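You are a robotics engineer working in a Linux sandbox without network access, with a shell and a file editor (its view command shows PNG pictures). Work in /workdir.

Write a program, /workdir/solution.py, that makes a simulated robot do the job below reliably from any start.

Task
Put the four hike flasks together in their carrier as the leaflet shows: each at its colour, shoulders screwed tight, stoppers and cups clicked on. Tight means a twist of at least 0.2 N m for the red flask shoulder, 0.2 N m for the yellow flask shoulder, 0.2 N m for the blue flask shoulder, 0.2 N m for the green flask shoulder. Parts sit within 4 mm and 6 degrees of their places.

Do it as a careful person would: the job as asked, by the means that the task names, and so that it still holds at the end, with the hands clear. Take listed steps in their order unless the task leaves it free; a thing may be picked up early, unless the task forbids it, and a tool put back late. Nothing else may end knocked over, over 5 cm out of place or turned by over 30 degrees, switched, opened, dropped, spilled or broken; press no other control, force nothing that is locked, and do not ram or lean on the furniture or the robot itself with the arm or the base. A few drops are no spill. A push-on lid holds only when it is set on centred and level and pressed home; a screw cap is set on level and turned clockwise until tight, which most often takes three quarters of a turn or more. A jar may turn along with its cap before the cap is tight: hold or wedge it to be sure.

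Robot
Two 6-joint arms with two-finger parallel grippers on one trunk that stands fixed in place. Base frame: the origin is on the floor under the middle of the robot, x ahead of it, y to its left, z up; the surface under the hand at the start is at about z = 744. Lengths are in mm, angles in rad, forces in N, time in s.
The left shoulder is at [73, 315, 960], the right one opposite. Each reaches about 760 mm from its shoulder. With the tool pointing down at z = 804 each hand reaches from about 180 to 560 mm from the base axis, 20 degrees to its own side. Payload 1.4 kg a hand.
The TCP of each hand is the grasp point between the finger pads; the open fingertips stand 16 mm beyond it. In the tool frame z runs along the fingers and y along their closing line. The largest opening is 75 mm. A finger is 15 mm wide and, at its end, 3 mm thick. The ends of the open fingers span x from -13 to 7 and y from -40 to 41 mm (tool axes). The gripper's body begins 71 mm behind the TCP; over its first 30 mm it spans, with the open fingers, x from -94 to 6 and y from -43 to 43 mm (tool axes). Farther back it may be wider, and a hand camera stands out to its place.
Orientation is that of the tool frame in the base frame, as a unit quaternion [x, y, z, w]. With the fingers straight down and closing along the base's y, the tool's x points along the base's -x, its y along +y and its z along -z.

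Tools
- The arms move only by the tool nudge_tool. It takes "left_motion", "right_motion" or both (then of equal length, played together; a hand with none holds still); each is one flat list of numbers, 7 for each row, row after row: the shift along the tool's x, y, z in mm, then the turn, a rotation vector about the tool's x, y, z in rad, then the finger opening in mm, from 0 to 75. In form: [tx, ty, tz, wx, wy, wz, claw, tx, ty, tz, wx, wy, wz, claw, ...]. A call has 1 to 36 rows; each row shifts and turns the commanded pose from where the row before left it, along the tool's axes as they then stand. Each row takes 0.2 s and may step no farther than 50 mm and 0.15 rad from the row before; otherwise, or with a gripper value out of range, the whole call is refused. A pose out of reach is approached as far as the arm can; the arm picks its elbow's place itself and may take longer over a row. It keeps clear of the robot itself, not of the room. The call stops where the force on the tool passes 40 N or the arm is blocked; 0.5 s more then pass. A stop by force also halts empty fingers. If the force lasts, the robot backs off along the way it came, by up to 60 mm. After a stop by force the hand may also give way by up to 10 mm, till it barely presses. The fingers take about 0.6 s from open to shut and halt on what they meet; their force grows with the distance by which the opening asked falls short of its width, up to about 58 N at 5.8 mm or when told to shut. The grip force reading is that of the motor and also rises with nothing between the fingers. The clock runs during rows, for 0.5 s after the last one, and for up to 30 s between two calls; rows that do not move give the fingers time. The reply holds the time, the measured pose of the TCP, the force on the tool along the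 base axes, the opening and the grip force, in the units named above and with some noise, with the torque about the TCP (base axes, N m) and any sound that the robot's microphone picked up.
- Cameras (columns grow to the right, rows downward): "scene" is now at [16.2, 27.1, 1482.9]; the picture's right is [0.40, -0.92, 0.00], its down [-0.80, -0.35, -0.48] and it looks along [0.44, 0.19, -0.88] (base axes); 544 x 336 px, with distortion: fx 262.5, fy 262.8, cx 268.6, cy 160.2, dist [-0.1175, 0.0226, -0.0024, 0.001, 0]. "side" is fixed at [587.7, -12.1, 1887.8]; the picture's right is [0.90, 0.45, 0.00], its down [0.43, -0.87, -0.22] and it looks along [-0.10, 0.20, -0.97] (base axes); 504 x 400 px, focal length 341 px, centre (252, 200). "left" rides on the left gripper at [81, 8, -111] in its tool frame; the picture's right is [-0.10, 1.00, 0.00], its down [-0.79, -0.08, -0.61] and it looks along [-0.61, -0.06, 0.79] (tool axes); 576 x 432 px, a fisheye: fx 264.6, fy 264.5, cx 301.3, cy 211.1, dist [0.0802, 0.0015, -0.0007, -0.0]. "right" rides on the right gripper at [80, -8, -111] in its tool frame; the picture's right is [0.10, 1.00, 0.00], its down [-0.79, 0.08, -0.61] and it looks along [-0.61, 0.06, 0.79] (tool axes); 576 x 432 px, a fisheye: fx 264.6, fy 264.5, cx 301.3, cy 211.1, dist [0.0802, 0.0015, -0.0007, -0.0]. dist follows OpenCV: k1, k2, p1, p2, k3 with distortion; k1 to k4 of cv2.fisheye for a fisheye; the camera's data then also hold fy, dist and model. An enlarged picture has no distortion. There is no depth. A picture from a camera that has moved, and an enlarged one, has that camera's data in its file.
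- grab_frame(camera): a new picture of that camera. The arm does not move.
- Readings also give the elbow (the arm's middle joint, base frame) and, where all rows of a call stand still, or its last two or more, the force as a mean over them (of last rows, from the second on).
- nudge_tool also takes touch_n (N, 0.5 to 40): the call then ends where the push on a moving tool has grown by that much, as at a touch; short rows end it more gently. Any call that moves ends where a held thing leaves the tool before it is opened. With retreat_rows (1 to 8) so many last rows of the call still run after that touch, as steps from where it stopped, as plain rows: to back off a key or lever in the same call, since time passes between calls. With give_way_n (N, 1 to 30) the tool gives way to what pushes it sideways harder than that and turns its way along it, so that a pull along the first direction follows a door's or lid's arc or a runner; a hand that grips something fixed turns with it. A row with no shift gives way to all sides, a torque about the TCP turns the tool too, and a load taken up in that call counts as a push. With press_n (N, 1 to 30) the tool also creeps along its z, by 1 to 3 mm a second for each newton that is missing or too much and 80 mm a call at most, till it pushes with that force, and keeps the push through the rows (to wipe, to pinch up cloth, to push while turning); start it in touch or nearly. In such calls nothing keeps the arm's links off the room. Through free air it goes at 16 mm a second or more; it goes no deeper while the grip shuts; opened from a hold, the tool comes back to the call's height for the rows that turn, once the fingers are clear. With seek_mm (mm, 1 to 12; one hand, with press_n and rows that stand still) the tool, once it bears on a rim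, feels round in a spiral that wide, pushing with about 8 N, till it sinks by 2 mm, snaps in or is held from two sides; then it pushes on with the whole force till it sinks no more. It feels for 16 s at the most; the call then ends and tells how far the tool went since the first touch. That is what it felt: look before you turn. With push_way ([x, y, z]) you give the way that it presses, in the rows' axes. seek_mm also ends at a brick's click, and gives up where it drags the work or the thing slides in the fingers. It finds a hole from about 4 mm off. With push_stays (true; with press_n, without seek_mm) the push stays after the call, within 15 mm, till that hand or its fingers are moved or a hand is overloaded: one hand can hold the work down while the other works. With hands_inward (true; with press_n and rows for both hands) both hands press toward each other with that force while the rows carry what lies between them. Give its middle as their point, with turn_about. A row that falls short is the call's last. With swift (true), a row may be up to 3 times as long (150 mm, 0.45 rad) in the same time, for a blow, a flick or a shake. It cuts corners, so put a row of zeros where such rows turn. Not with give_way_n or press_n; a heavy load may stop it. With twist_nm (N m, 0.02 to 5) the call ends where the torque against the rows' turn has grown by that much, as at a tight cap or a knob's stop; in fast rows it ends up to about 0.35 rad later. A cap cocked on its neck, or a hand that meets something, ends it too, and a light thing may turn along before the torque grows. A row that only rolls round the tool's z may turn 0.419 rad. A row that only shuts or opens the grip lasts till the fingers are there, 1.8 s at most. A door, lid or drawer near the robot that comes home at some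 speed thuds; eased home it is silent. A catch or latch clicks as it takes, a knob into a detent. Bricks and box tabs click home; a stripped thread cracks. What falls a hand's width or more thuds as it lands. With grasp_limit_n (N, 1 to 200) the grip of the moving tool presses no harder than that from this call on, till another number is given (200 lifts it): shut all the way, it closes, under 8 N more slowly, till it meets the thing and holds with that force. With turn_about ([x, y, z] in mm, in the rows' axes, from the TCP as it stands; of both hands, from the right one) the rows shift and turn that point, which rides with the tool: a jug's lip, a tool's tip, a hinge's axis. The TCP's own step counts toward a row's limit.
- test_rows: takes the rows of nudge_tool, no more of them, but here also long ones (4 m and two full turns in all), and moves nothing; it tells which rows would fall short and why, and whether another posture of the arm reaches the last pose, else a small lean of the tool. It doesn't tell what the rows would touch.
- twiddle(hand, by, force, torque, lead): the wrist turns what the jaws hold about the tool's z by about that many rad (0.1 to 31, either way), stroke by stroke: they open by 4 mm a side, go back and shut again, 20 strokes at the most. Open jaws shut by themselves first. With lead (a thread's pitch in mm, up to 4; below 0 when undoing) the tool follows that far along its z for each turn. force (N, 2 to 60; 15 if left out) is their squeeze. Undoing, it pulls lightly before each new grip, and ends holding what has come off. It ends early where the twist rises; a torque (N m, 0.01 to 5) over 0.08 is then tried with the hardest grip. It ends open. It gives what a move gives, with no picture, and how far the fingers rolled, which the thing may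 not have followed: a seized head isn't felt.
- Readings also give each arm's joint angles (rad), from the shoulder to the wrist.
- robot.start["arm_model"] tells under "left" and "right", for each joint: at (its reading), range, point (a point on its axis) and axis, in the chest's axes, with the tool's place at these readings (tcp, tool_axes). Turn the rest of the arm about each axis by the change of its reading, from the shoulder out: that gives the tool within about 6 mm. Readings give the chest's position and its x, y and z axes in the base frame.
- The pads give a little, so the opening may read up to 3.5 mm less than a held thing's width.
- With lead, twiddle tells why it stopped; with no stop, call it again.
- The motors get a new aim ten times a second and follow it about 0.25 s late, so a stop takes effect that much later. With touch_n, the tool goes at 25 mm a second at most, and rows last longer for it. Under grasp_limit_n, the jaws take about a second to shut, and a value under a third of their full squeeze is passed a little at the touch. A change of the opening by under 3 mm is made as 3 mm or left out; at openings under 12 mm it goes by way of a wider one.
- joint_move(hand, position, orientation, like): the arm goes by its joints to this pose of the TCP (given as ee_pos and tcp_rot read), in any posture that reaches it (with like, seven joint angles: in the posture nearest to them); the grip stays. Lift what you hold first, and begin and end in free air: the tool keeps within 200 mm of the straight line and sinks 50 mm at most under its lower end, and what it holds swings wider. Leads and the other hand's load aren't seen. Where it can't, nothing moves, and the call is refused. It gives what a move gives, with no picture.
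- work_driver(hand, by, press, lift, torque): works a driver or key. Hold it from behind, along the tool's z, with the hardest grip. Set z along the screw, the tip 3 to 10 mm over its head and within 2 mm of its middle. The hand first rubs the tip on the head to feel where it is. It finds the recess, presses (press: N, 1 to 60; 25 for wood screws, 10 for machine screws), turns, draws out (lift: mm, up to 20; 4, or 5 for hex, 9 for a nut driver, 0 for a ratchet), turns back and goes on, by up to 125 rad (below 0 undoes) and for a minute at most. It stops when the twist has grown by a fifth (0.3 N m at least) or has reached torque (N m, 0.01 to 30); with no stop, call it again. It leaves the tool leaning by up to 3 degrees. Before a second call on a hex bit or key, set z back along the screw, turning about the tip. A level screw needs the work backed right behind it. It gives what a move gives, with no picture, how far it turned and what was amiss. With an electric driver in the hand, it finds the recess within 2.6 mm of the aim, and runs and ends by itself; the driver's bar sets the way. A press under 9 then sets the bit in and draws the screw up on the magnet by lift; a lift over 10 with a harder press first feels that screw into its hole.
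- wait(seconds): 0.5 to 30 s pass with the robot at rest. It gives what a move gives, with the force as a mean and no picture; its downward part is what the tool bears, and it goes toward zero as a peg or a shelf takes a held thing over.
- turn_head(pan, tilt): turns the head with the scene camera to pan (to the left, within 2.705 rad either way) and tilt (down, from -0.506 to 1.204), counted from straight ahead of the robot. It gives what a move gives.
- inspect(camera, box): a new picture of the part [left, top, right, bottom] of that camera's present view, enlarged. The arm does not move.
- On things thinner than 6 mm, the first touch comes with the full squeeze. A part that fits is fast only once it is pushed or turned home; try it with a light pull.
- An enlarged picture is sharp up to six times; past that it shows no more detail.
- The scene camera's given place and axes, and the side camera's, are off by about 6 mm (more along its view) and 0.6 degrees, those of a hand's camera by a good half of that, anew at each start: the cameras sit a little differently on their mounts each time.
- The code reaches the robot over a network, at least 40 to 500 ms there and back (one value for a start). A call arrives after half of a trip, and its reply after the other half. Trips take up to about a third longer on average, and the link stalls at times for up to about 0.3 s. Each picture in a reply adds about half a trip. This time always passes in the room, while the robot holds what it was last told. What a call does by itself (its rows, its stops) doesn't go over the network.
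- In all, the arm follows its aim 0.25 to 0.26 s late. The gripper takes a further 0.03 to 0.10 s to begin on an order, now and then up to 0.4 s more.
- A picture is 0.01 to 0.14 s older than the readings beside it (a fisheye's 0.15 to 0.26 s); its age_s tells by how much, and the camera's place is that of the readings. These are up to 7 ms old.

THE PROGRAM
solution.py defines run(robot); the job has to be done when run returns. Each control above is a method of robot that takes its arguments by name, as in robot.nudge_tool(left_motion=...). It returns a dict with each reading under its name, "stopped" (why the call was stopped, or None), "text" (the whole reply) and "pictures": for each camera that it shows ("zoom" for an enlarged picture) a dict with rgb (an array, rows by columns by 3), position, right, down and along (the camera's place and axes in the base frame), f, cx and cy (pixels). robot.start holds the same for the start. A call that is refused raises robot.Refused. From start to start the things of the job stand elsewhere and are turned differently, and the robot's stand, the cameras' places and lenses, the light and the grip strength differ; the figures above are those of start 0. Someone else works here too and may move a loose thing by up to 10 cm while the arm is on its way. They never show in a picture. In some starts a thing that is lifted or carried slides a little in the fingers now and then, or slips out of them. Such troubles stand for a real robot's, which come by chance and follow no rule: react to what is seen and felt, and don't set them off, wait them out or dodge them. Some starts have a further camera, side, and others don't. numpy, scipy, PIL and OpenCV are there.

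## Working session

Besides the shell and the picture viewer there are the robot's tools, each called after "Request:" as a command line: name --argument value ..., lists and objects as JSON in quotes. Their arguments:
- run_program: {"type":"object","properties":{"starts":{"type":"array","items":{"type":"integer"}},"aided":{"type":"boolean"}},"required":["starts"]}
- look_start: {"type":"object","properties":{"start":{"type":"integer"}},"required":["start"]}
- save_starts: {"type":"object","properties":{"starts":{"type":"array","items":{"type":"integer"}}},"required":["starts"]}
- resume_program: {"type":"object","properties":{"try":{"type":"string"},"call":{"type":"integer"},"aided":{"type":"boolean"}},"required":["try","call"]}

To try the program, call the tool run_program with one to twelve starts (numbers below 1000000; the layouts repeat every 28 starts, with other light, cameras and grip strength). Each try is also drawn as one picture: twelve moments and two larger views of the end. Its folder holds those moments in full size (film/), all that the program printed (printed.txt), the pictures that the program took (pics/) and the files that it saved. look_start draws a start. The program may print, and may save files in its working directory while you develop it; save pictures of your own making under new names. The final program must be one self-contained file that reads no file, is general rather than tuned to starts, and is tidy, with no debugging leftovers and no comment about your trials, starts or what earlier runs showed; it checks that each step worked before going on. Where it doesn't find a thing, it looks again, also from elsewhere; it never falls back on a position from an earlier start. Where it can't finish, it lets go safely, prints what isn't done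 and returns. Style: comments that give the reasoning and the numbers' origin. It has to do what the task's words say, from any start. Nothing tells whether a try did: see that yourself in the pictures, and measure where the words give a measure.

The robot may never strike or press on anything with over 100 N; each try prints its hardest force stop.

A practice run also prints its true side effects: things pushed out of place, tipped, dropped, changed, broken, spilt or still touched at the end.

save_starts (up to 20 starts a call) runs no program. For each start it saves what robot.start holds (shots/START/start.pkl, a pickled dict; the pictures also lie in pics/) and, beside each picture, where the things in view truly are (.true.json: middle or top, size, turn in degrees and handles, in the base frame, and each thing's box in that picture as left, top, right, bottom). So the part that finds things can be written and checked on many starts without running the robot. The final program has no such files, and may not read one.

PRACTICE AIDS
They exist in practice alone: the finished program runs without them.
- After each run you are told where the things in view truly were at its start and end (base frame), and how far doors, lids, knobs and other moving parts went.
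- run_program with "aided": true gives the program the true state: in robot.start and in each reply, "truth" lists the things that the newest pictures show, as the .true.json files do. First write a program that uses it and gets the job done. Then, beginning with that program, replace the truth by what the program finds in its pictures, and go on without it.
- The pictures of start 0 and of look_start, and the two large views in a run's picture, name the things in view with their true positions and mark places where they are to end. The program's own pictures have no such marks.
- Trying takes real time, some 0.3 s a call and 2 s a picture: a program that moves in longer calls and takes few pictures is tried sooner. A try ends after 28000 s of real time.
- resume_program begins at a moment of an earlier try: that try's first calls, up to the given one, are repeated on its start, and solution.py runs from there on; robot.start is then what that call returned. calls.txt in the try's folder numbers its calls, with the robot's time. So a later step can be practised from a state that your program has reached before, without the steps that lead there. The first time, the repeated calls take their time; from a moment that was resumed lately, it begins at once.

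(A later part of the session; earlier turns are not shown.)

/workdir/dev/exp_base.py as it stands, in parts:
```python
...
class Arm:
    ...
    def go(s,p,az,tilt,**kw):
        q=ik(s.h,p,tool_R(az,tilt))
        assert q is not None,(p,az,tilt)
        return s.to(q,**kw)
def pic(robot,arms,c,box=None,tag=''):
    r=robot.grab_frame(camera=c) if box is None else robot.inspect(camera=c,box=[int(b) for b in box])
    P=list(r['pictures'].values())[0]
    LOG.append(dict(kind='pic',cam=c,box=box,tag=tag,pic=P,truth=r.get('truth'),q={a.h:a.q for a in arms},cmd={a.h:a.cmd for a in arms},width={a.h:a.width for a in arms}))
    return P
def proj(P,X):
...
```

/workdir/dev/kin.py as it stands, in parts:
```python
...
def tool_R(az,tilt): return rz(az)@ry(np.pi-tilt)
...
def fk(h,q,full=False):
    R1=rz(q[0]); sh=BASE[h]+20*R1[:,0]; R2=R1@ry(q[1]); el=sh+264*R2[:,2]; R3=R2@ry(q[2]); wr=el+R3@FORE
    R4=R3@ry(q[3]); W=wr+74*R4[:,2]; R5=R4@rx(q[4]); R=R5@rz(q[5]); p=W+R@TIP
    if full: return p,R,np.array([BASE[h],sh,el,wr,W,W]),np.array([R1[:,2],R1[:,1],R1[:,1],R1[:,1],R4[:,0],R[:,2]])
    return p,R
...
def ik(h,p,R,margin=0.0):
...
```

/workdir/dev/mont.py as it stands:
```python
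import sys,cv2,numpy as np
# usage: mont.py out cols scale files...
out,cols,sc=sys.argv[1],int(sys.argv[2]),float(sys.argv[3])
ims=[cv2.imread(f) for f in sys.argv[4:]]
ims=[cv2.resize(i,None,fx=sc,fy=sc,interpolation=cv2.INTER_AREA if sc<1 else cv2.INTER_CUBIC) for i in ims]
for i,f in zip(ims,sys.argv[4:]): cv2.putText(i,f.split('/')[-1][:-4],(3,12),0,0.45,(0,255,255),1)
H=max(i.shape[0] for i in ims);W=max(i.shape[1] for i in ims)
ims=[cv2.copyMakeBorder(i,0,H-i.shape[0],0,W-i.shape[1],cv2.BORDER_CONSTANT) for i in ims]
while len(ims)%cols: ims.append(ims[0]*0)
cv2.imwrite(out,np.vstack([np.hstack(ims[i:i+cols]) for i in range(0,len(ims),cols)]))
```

```bash
cd /workdir; d=$(ls -d runs/* | tail -1); head -58 $d/printed.txt; grep dither $d/printed.txt
```

```text
-- 0 [-12.29  -0.14  -4.87  -0.34   1.69  -0.4 ]
 dither1 [-3.69 -0.04 -1.27  0.    0.54 -0.04] [-2.  6. -7. -9. -1. -3.]
   it [-3.49 -0.24 -1.27 -0.09  0.43 -0.09] [-2.  7. -9. -7. -3. -3.] [ -4.  13. -16. -16.  -3.  -6.]
   it [-2.99  0.16 -1.17 -0.08  0.32 -0.09] [-3.  6. -9. -4. -4. -3.] [ -6.  20. -24. -20.  -7.  -8.]
   it [-0.79  0.26 -1.97 -0.13  0.32  0.01] [-2. -3. -3. -2. -2. -1.] [ -8.  17. -26. -21.  -8.  -9.]
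   it [ 1.61 -0.04 -0.27 -0.07 -0.3   0.01] [ 0. -3. -1.  8. -2.  1.] [ -8.  14. -27. -13. -10.  -7.]
   it [ 3.01  0.16  2.03  0.18 -0.68  0.11] [ 2. -2.  3. 10.  3.  2.] [ -6.  13. -24.  -2.  -6.  -5.]
   it [ 3.21  0.46  2.43  0.23 -0.67  0.  ] [ 1. -3.  5.  9.  2. -1.] [ -5.  10. -18.   7.  -4.  -5.]
   it [ 3.11  0.36  2.33  0.29 -0.67  0.15] [ 2. -3.  4. 10.  5.  1.] [ -2.   8. -14.  17.   2.  -3.]
   it [ 1.11  0.36  1.33  0.12 -0.06  0.11] [ 0. -3.  7. -4.  3.  0.] [-1.  5. -6. 14.  5. -3.]
-- 1 [-1.38  0.15  3.37 -0.59 -0.94 -0.21]
 dither2 [-0.28  0.75 -1.03  0.06  0.13  0.01] [-2. -1. -3.  0. -1. -2.]
   it [-0.28  0.55 -1.03 -0.    0.14 -0.14] [-2. -1. -3.  0. -4. -3.] [-4. -1. -5.  0. -4. -4.]
   it [-0.28  0.65 -0.93  0.06  0.13  0.01] [-2. -1. -2. -1. -1. -2.] [-5. -2. -7.  0. -5. -5.]
   it [-0.38  0.25 -0.93 -0.    0.14 -0.14] [-2. -1. -3. -1. -3. -3.] [-6. -2. -9.  0. -7. -7.]
   it [-0.28  0.35 -0.93 -0.    0.14 -0.14] [-2. -1. -2. -1. -4. -3.] [ -7.  -2. -11.   0. -10. -10.]
   it [-0.38  0.05 -0.93  0.02  0.13  0.12] [ 0. -1. -2. -1.  1.  1.] [ -7.  -3. -12.   0.  -9.  -8.]
   it [-0.38  0.05 -0.83  0.06  0.13  0.01] [ 0. -1. -2. -1.  0. -1.] [ -7.  -3. -14.  -1.  -8.  -8.]
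   it [-0.38  0.05 -0.83  0.06  0.13  0.01] [ 0. -1. -2. -1.  0. -1.] [ -6.  -4. -15.  -2.  -7.  -8.]
   it [-0.38  0.05 -0.83  0.06  0.13  0.01] [ 0. -1. -2. -1.  0. -1.] [ -6.  -4. -16.  -2.  -6.  -8.]
-- 2 [ 2.77 -1.36 -3.68  0.17  0.62 -0.13]
   it [-1.83 -0.36 -1.88  0.06  0.52 -0.17] [ 0. -1. -2. -7. -2. -2.] [  3. -21.  15. -16.  -2.  -3.]
   it [-3.13  0.14 -3.08  0.13  0.62 -0.03] [  0.   3. -10.  -5.   0.   0.] [  4. -18.   5. -20.  -1.  -2.]
   it [-2.43  0.04 -2.68  0.11  0.41 -0.02] [  1.   3. -11.  -1.   1.   0.] [  5. -15.  -5. -20.   0.  -2.]
   it [-2.33  0.04 -2.68  0.11  0.41 -0.02] [  1.   2. -11.  -1.   1.   0.] [  6. -12. -15. -20.   1.  -2.]
   it [-0.93  0.04 -0.78  0.04  0.12  0.08] [ 0.  1. -5.  0.  1.  1.] [  6. -10. -20. -20.   3.  -1.]
   it [ 0.27 -0.26  1.72 -0.05 -0.24 -0.07] [ 0.  2.  1.  0. -1. -1.] [  7.  -8. -18. -19.   2.  -2.]
   it [ 0.67  0.24  2.02  0.   -0.35  0.08] [-1.  2.  1.  2.  1.  0.] [  6.  -6. -17. -17.   4.  -2.]
   it [ 1.57  0.24  2.62 -0.12 -0.6   0.04] [-2.  2.  1.  6. -1. -1.] [  5.  -3. -15. -10.   3.  -2.]
-- 3 [ 7.59 -0.35  2.37  0.3  -0.71  0.02]
 dither1 [ 2.79  0.15  1.77  0.   -0.73  0.14] [ 0. -2.  0. 13.  1.  2.]
   it [ 2.69 -0.25  1.77  0.04 -0.62  0.04] [ 1. -3.  2. 10.  1.  1.] [ 2. -4.  3. 23.  3.  4.]
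   it [ 1.29  0.05  0.87 -0.01 -0.37  0.14] [ 0. -1. -1.  6.  1.  2.] [ 3. -4.  3. 30.  5.  7.]
   it [-0.81 -0.25 -0.53 -0.09  0.25 -0.  ] [-1. -1.  0. -5. -1.  0.] [ 3. -4.  3. 25.  4.  8.]
   it [-1.21 -0.15 -0.83 -0.1   0.29 -0.01] [-1.  0. -1. -6. -2.  0.] [ 2. -3.  2. 20.  3.  8.]
   it [-1.31 -0.05 -1.03 -0.05  0.4  -0.11] [-2. -1.  0. -7. -3. -2.] [ 1. -4.  2. 13.  0.  6.]
   it [-1.21 -0.75 -0.93  0.05  0.4  -0.07] [ 2. -1.  0. -8.  2.  0.] [ 4. -4.  3.  6.  2.  7.]
   it [-1.31  0.45 -0.73  0.01  0.4   0.04] [-2. -1.  1. -8. -1. -2.] [ 3. -5.  4. -2.  2.  5.]
   it [-1.21  0.45 -0.73  0.01  0.4   0.04] [-2. -1.  1. -8. -1. -2.] [  1.  -6.   6. -10.   2.   4.]
-- 4 [-10.46  -2.73  -6.83  -0.07   1.63  -0.33]
 dither2 [-0.36  0.27 -1.43 -0.08  0.25  0.14] [-1. -3. -1. -2.  0.  1.]
   it [-0.56 -0.13 -1.33 -0.03  0.25  0.03] [ 0. -2. -2. -2.  0.  0.] [-1. -5. -3. -3.  1.  2.]
   it [-0.46 -0.13 -1.33 -0.03  0.25  0.03] [ 0. -2. -2. -2.  0.  0.] [-1. -7. -4. -5.  1.  3.]
   it [-0.56  0.37 -1.23 -0.03  0.25  0.03] [-2. -2. -1. -2. -1. -1.] [-2. -8. -5. -6.  0.  2.]
   it [-0.46  0.17 -1.23 -0.03  0.25  0.03] [-1. -2. -1. -2. -1.  0.] [ -2. -10.  -5.  -8.   0.   2.]
   it [-0.06  0.57 -0.83 -0.13  0.14 -0.02] [-3. -3.  0. -1. -4. -1.] [ -5. -12.  -5.  -9.  -3.   1.]
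   it [-0.06  0.37 -0.83 -0.13  0.14 -0.02] [-3. -3.  0. -1. -4. -1.] [ -8. -15.  -5. -10.  -7.   1.]
   it [ 0.04 -0.03 -0.93 -0.13  0.14 -0.02] [-1. -3.  0. -1. -3.  0.] [ -9. -17.  -5. -10.  -9.   2.]
   it [-0.06 -0.73 -1.03  0.12  0.15 -0.03] [ 3. -2. -2.  0.  3.  0.] [ -5. -19.  -6. -10.  -5.   2.]
-- 5 [-3.36 -1.21 -1.62 -0.42 -0.11 -0.4 ]
   it [ 2.04 -0.81  2.28 -0.16 -0.53 -0.01] [ 0. -1.  4.  5.  0. -1.] [  2.  11. -19.  20.  -7.   0.]
   it [ 1.84  0.09  1.68  0.03 -0.41  0.19] [ 0. -2.  4.  3.  4.  0.] [  2.  10. -15.  24.  -3.   0.]
   it [ 1.24  0.79  1.38 -0.02 -0.14  0.15] [-3. -2.  5. -2.  0. -1.] [  0.   9. -10.  22.  -2.   0.]
   it [ 0.94  0.29  1.38  0.02 -0.15  0.05] [-1. -1.  5. -2.  0. -2.] [-1.  8. -5. 20. -1. -1.]
   it [ 0.84 -0.01  1.38  0.02 -0.15  0.05] [-1. -1.  5. -2.  1. -1.] [-1.  8.  0. 18.  0. -1.]
   it [ 0.74 -0.11  1.38  0.02 -0.15  0.05] [ 0. -1.  4. -2.  1. -1.] [-1.  7.  5. 16.  2. -1.]
   it [ 0.84  0.29  1.28 -0.02 -0.14  0.15] [-1. -1.  4. -2.  1.  0.] [-2.  7.  9. 15.  3. -1.]
   it [ 0.34  0.79 -0.52  0.07  0.1   0.05] [-3. -2.  1. -2. -1. -2.] [-4.  5. 10. 14.  3. -2.]
 dither1 [-3.69 -0.04 -1.27  0.    0.54 -0.04] [-2.  6. -7. -9. -1. -3.]
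 dither2 [-0.28  0.75 -1.03  0.06  0.13  0.01] [-2. -1. -3.  0. -1. -2.]
 dither1 [ 2.79  0.15  1.77  0.   -0.73  0.14] [ 0. -2.  0. 13.  1.  2.]
 dither2 [-0.36  0.27 -1.43 -0.08  0.25  0.14] [-1. -3. -1. -2.  0.  1.]
 dither1 [-0.15 -0.99 -2.21 -0.02 -0.02  0.05] [ 3. -1. -9.  9.  2.  3.]
 dither2 [-2.07 -0.46 -3.03  0.07  0.31 -0.02] [  2.   3. -12.   3.   1.   1.]
 dither1 [ 1.2   0.   -0.7  -0.36 -0.38  0.03] [ -3.   2. -10.  16.  -5.   0.]
 dither2 [-1.87  0.24 -3.04  0.03  0.22  0.08] [  1.   3. -15.   6.   1.   2.]
```

```bash
cd /workdir; cat >> dev/exp_base.py <<'EOF'
    print('.'+' '*1500+'.')
EOF
cat > dev/e3.py <<'EOF'
def main(robot):
    L,R=Arm(robot,'left'),Arm(robot,'right'); A=[L,R]
    T=robot.start['truth']; z0=T[0]['foot_top_z'][0]
    def shoot(a,idx):
        S=pic(robot,A,a.h,tag='wide')
        for i in idx:
            t=T[i]; u,v=proj(S,t['centre']); w=max(t['size'])*0.6*264/np.linalg.norm(t['centre']-S['position'])+18
            pic(robot,A,a.h,[max(0,u-w),max(0,v-w),min(575,u+w),min(431,v+w)],t['name'])
    R.go([250,-60,980],0.5,0.8)
    R.go([250,-140,980],0.3,0.8)
    R.go([260,-150,850],0.3,0.8,hold=4); shoot(R,[11,14,6,8])
    R.go([250,-140,1000],0.3,0.8)
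    R.go([150,-560,1080],-1.2,0.7)
    L.go([250,440,980],0.3,0.7)
    L.go([240,440,840],0.3,0.7,hold=4); shoot(L,[9,10,5,1,3])
    L.go([240,440,960],0.3,0.7)
    L.go([400,350,960],0.3,0.7)
    L.go([400,350,840],0.3,0.7,hold=4); shoot(L,[10,3,1])
    L.go([400,350,1000],0.3,0.7)
EOF
cat dev/kin.py dev/exp_base.py dev/e3.py > solution.py; python - <<'EOF'
exec(open('dev/kin.py').read())
print(ik('right',[260,-150,850],tool_R(.3,.8)),ik('left',[240,440,840],tool_R(.3,.7)),ik('right',[250,-140,980],tool_R(.3,.8)),ik('left',[240,440,960],tool_R(.3,.7)))
EOF
```

```text
[ 0.82 -0.4   2.85 -0.04  0.37  0.38] [ 0.82 -0.42  2.85  0.09  0.33  0.41] [ 0.9  -0.6   2.39  0.65  0.42  0.45] [ 0.82 -0.63  2.43  0.7   0.33  0.41]
```

Request:
run_program --starts '[0]' --aided true

```text
start 0: the program ran to its end; ended at 31 s after 26 calls; force stops 0; side effects: none; picture: runs/007_start0/film.png
truly, at the start (base frame, mm): flask carrier middle [492.0, 189.0, 764.0], turned -88.0 degrees; red flask case middle [518.0, 518.0, 807.0], turned 1.0 degrees; flask liner middle [502.0, -258.0, 817.0], turned 17.0 degrees; yellow flask case middle [533.0, 414.0, 807.0], turned 107.0 degrees; flask liner middle [607.0, 141.0, 817.0], turned 63.0 degrees; blue flask case middle [328.0, 557.0, 807.0], turned -89.0 degrees; flask liner middle [491.0, -172.0, 817.0], turned -16.0 degrees; green flask case middle [625.0, 663.0, 807.0], turned 148.0 degrees; flask liner middle [509.0, -71.0, 817.0], turned -71.0 degrees; red flask shoulder middle [311.0, 469.0, 764.0], turned -5.0 degrees; flask stopper middle [426.0, 406.0, 759.0], turned 69.0 degrees; red flask cup middle [332.0, -217.0, 768.0], turned -93.0 degrees; yellow flask shoulder middle [275.0, 269.0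, 764.0], turned 17.0 degrees; flask stopper middle [365.0, 265.0, 759.0], turned -75.0 degrees; yellow flask cup middle [307.0, -98.0, 768.0], turned 30.0 degrees; blue flask shoulder middle [236.0, 580.0, 764.0], turned -11.0 degrees
truly, at the end (base frame, mm): flask carrier middle [492.0, 189.0, 764.0], turned -88.0 degrees; red flask case middle [518.0, 518.0, 807.0], turned 1.0 degrees; flask liner middle [502.0, -258.0, 817.0], turned 17.0 degrees; yellow flask case middle [533.0, 414.0, 807.0], turned 107.0 degrees; flask liner middle [607.0, 141.0, 817.0], turned 63.0 degrees; blue flask case middle [328.0, 557.0, 807.0], turned -89.0 degrees; flask liner middle [491.0, -172.0, 817.0], turned -16.0 degrees; green flask case middle [625.0, 663.0, 807.0], turned 148.0 degrees; flask liner middle [509.0, -71.0, 817.0], turned -71.0 degrees; red flask shoulder middle [311.0, 469.0, 764.0], turned -5.0 degrees; flask stopper middle [426.0, 406.0, 759.0], turned 69.0 degrees; red flask cup middle [332.0, -217.0, 768.0], turned -93.0 degrees; yellow flask shoulder middle [275.0, 269.0, 764.0], turned 17.0 degrees; flask stopper middle [365.0, 265.0, 759.0], turned -75.0 degrees; yellow flask cup middle [307.0, -98.0, 768.0], turned 30.0 degrees; blue flask shoulder middle [236.0, 580.0, 764.0], turned -11.0 degrees
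.                                                                                                                                                                                                                                                                                                                                                                                                                                                                                                                                                                                                                                                                                                                                                                                                                                                                                                                                                                                                                                                                                                                                                                                                                                                                                                                                                                                                                                                                                                                                                            .
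```

```bash
cd /workdir; cat > dev/a3.py <<'EOF'
exec(open('dev/kin.py').read()); exec(open('dev/exp_base.py').read())
LOG=pickle.load(open('runs/007_start0/log.pkl','rb'))
ims=[cv2.resize(l['pic']['rgb'][::-1,::-1,::-1],(432,432),interpolation=cv2.INTER_AREA) for l in LOG if l['kind']=='pic' and l['tag']!='wide']
cv2.imwrite('pics/m.png',np.vstack([np.hstack(ims[i:i+4]) for i in (0,4,8)]))
EOF
python dev/a3.py
```

```text
(no output)
```

View /workdir/pics/m.png

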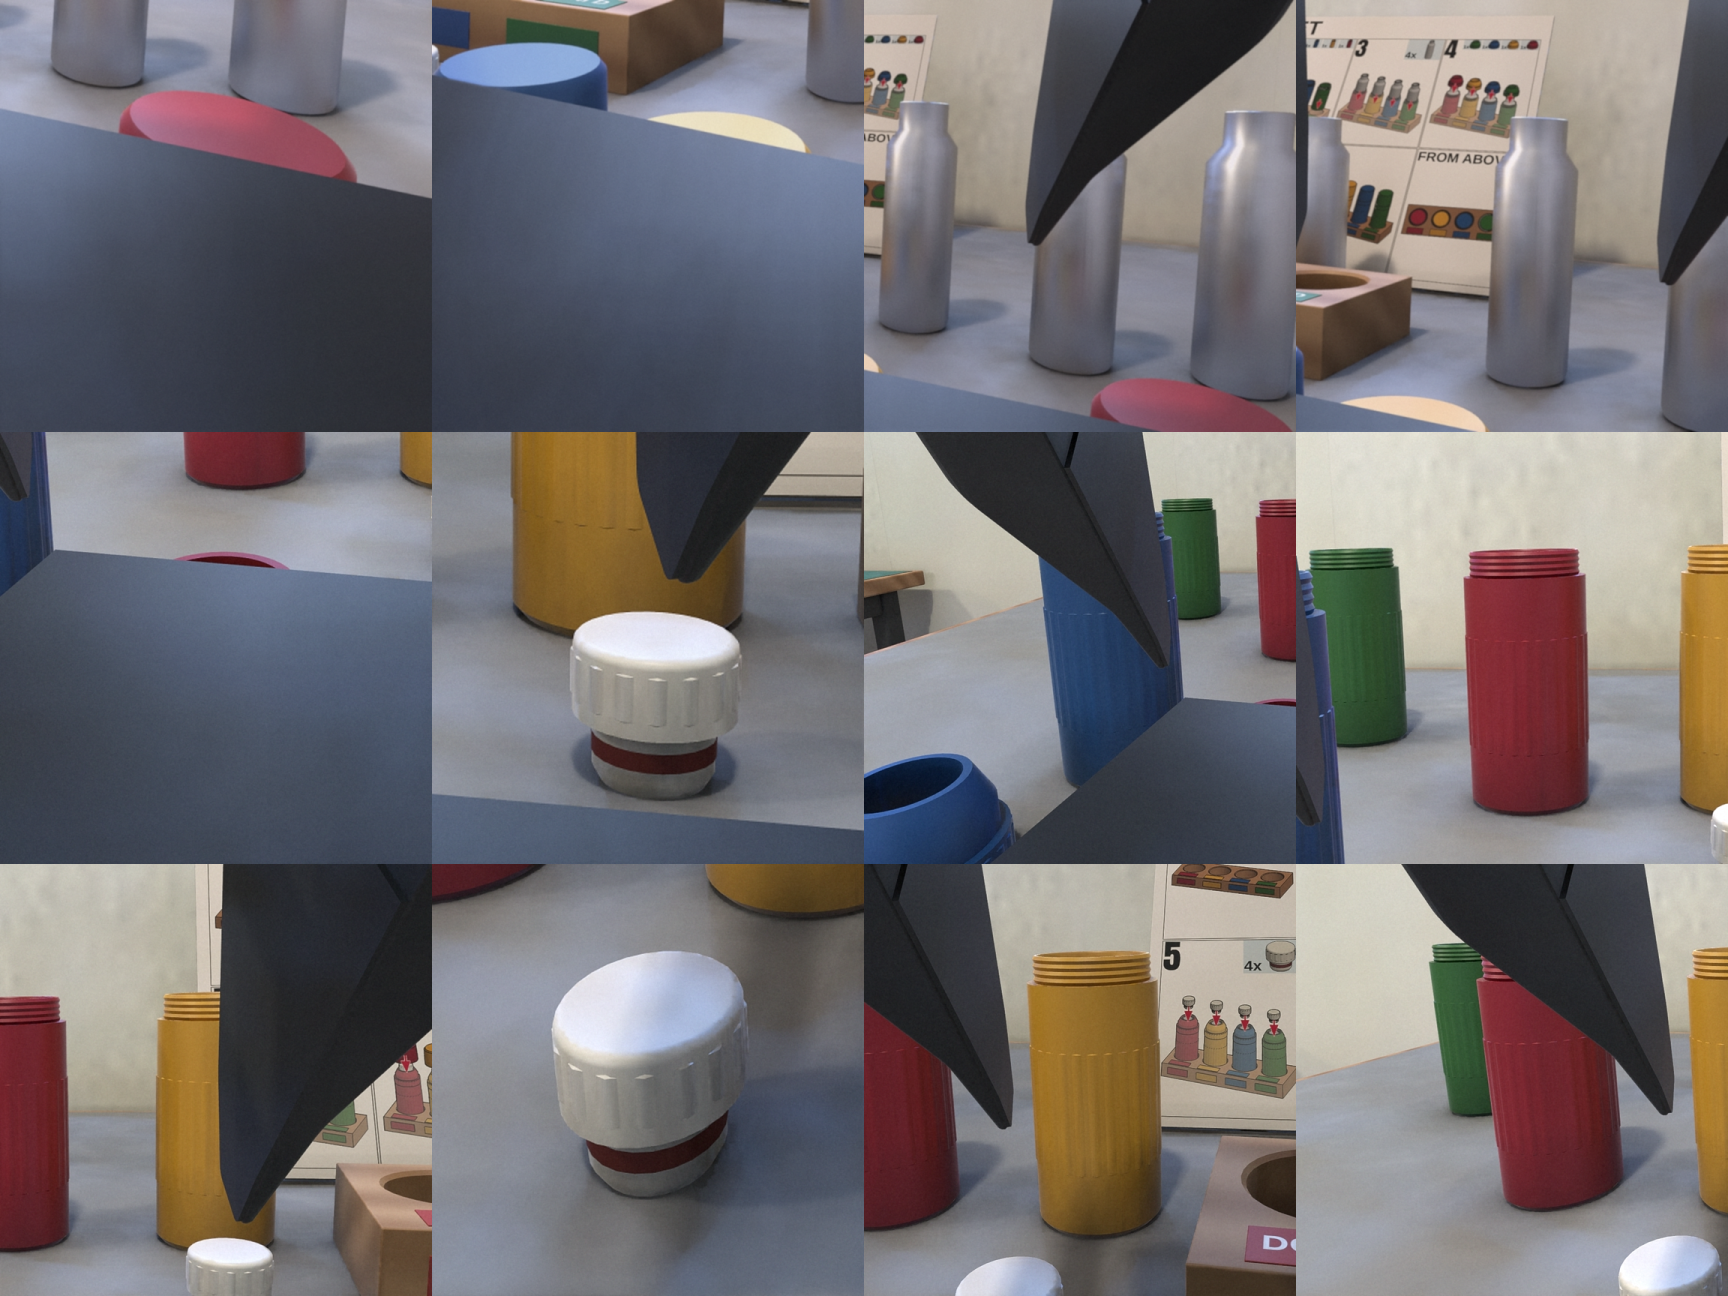

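```bash
cd /workdir; cat > dev/a3.py <<'EOF'
exec(open('dev/kin.py').read()); exec(open('dev/exp_base.py').read())
LOG=pickle.load(open('runs/007_start0/log.pkl','rb'))
for l in LOG:
    if l['kind']=='move':
        r=l['r']; print(l['h'],fk(l['h'],l['cmd'])[0],r[l['h']+'_ee_pos'],r['stopped'],r[l['h']+'_wrist_force'],[x for x in r['text'].split('\n') if not x.startswith(('left','right','chest','head','t:'))])
LOG=pickle.load(open('runs/004_start0/log.pkl','rb'))
P=[l for l in LOG if l['kind']=='pic'][0]['pic']
im=cv2.resize(P['rgb'][...,::-1],None,fx=2,fy=2)
for x in range(0,201,50):
    for y in range(-400,401,100):
        u,v=proj(P,[x,y,893])*2; cv2.circle(im,(int(u),int(v)),2,(0,255,255),-1)
cv2.imwrite('pics/m.png',im)
EOF
python dev/a3.py
```

```text
right [250. -60. 980.] [250.5, -59.1, 979.5] None [3.1, 2.8, 3.4] []
right [ 250. -140.  980.] [251.7, -131.6, 988.6] None [0.5, 3.7, 2.9] []
right [ 260. -150.  850.] [263.0, -148.3, 854.1] None [-1.1, 1.9, 3.3] []
right [ 250. -140. 1000.] [252.7, -140.3, 996.3] None [1.8, -2.4, -3.0] []
right [ 150. -560. 1080.] [149.4, -560.2, 1076.2] None [0.5, 3.4, -5.7] []
left [250. 440. 980.] [247.4, 441.9, 980.4] None [0.5, 4.1, 2.9] []
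left [240. 440. 840.] [237.3, 434.6, 845.3] None [0.6, -1.5, 3.5] []
left [240. 440. 960.] [243.3, 443.6, 959.4] None [1.2, -1.3, -3.1] []
left [400. 350. 960.] [391.5, 347.7, 957.1] None [-6.5, 0.3, -2.5] []
left [400. 350. 840.] [406.0, 349.8, 849.0] None [0.2, 0.8, 3.2] []
left [ 400.  350. 1000.] [404.2, 350.5, 996.7] None [-0.3, 0.2, -2.8] []
```

View /workdir/pics/m.png

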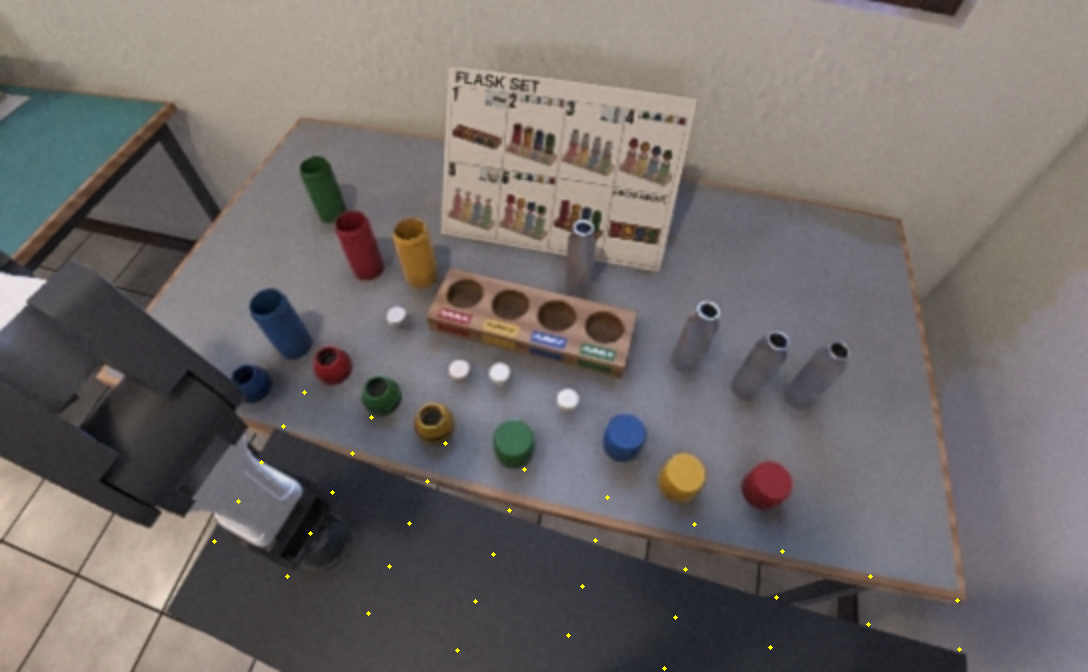

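```bash
cd /workdir; cat > dev/a3.py <<'EOF'
exec(open('dev/kin.py').read()); exec(open('dev/exp_base.py').read())
def ray(P,uv):
    K=np.array([[P['f'],0,P['cx']],[0,P.get('fy',P['f']),P['cy']],[0,0,1]]); p=np.array([[uv]],float)
    if P.get('model')=='fisheye': n=cv2.fisheye.undistortPoints(p,K,np.array(P['dist']))
    else: n=cv2.undistortPoints(p,K,np.array(P.get('dist',[0,0,0,0.])))
    x,y=n.ravel(); d=x*P['right']+y*P['down']+P['along']; return d/np.linalg.norm(d)
LOG=pickle.load(open('runs/007_start0/log.pkl','rb'))
Z=[l for l in LOG if l['kind']=='pic' and l['tag']!='wide']
P1=Z[4]['pic']; d1=ray(P1,(575-55*576/432,575-118*576/432))
S=[l for l in pickle.load(open('runs/004_start0/log.pkl','rb')) if l['kind']=='pic'][0]['pic']; d2=ray(S,(137.5,215))
t=np.linalg.lstsq(np.c_[d1,-d2],S['position']-P1['position'])[0]; print(P1['position'],P1['position']+t[0]*d1,S['position']+t[1]*d2)
# orthorectified side views through the axis
def side(l,name,idx,s,W,H):
    P=l['pic']; t=l['truth'][idx]; c=np.array(t['centre']); d=c-P['position']; d[2]=0; d/=np.linalg.norm(d); e=np.array([d[1],-d[0],0])
    X,Y=np.meshgrid(np.arange(-W*s,W*s)/s,-np.arange(-H*s,H*s)/s)
    uv=proj(P,c+X[...,None]*e+Y[...,None]*np.array([0,0,1])).astype(np.float32)
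    print(name,np.linalg.norm((c-P['position'])[:2]),P['position'][2]-744)
    return cv2.remap(P['rgb'],uv[...,0],uv[...,1],cv2.INTER_CUBIC)[...,::-1]
cv2.imwrite('pics/m.png',np.hstack([side(Z[3],'liner',8,4,50,110),side(Z[7],'case',1,4,60,110),side(Z[5],'st',10,10,30,44)]))
EOF
python dev/a3.py; P=runs/004_start7/pics; python dev/mont.py pics/m2.png 3 1 $P/01[4679]_zoom.png $P/020_zoom.png $P/012_zoom.png
```

```text
[114.  407.2 882. ] [147.4  424.99 865.76] [147.33 425.25 865.91]
liner 393.4826679791627 128.70000000000005
case 418.9184168785135 138.0
st 312.0023076837734 138.0
```

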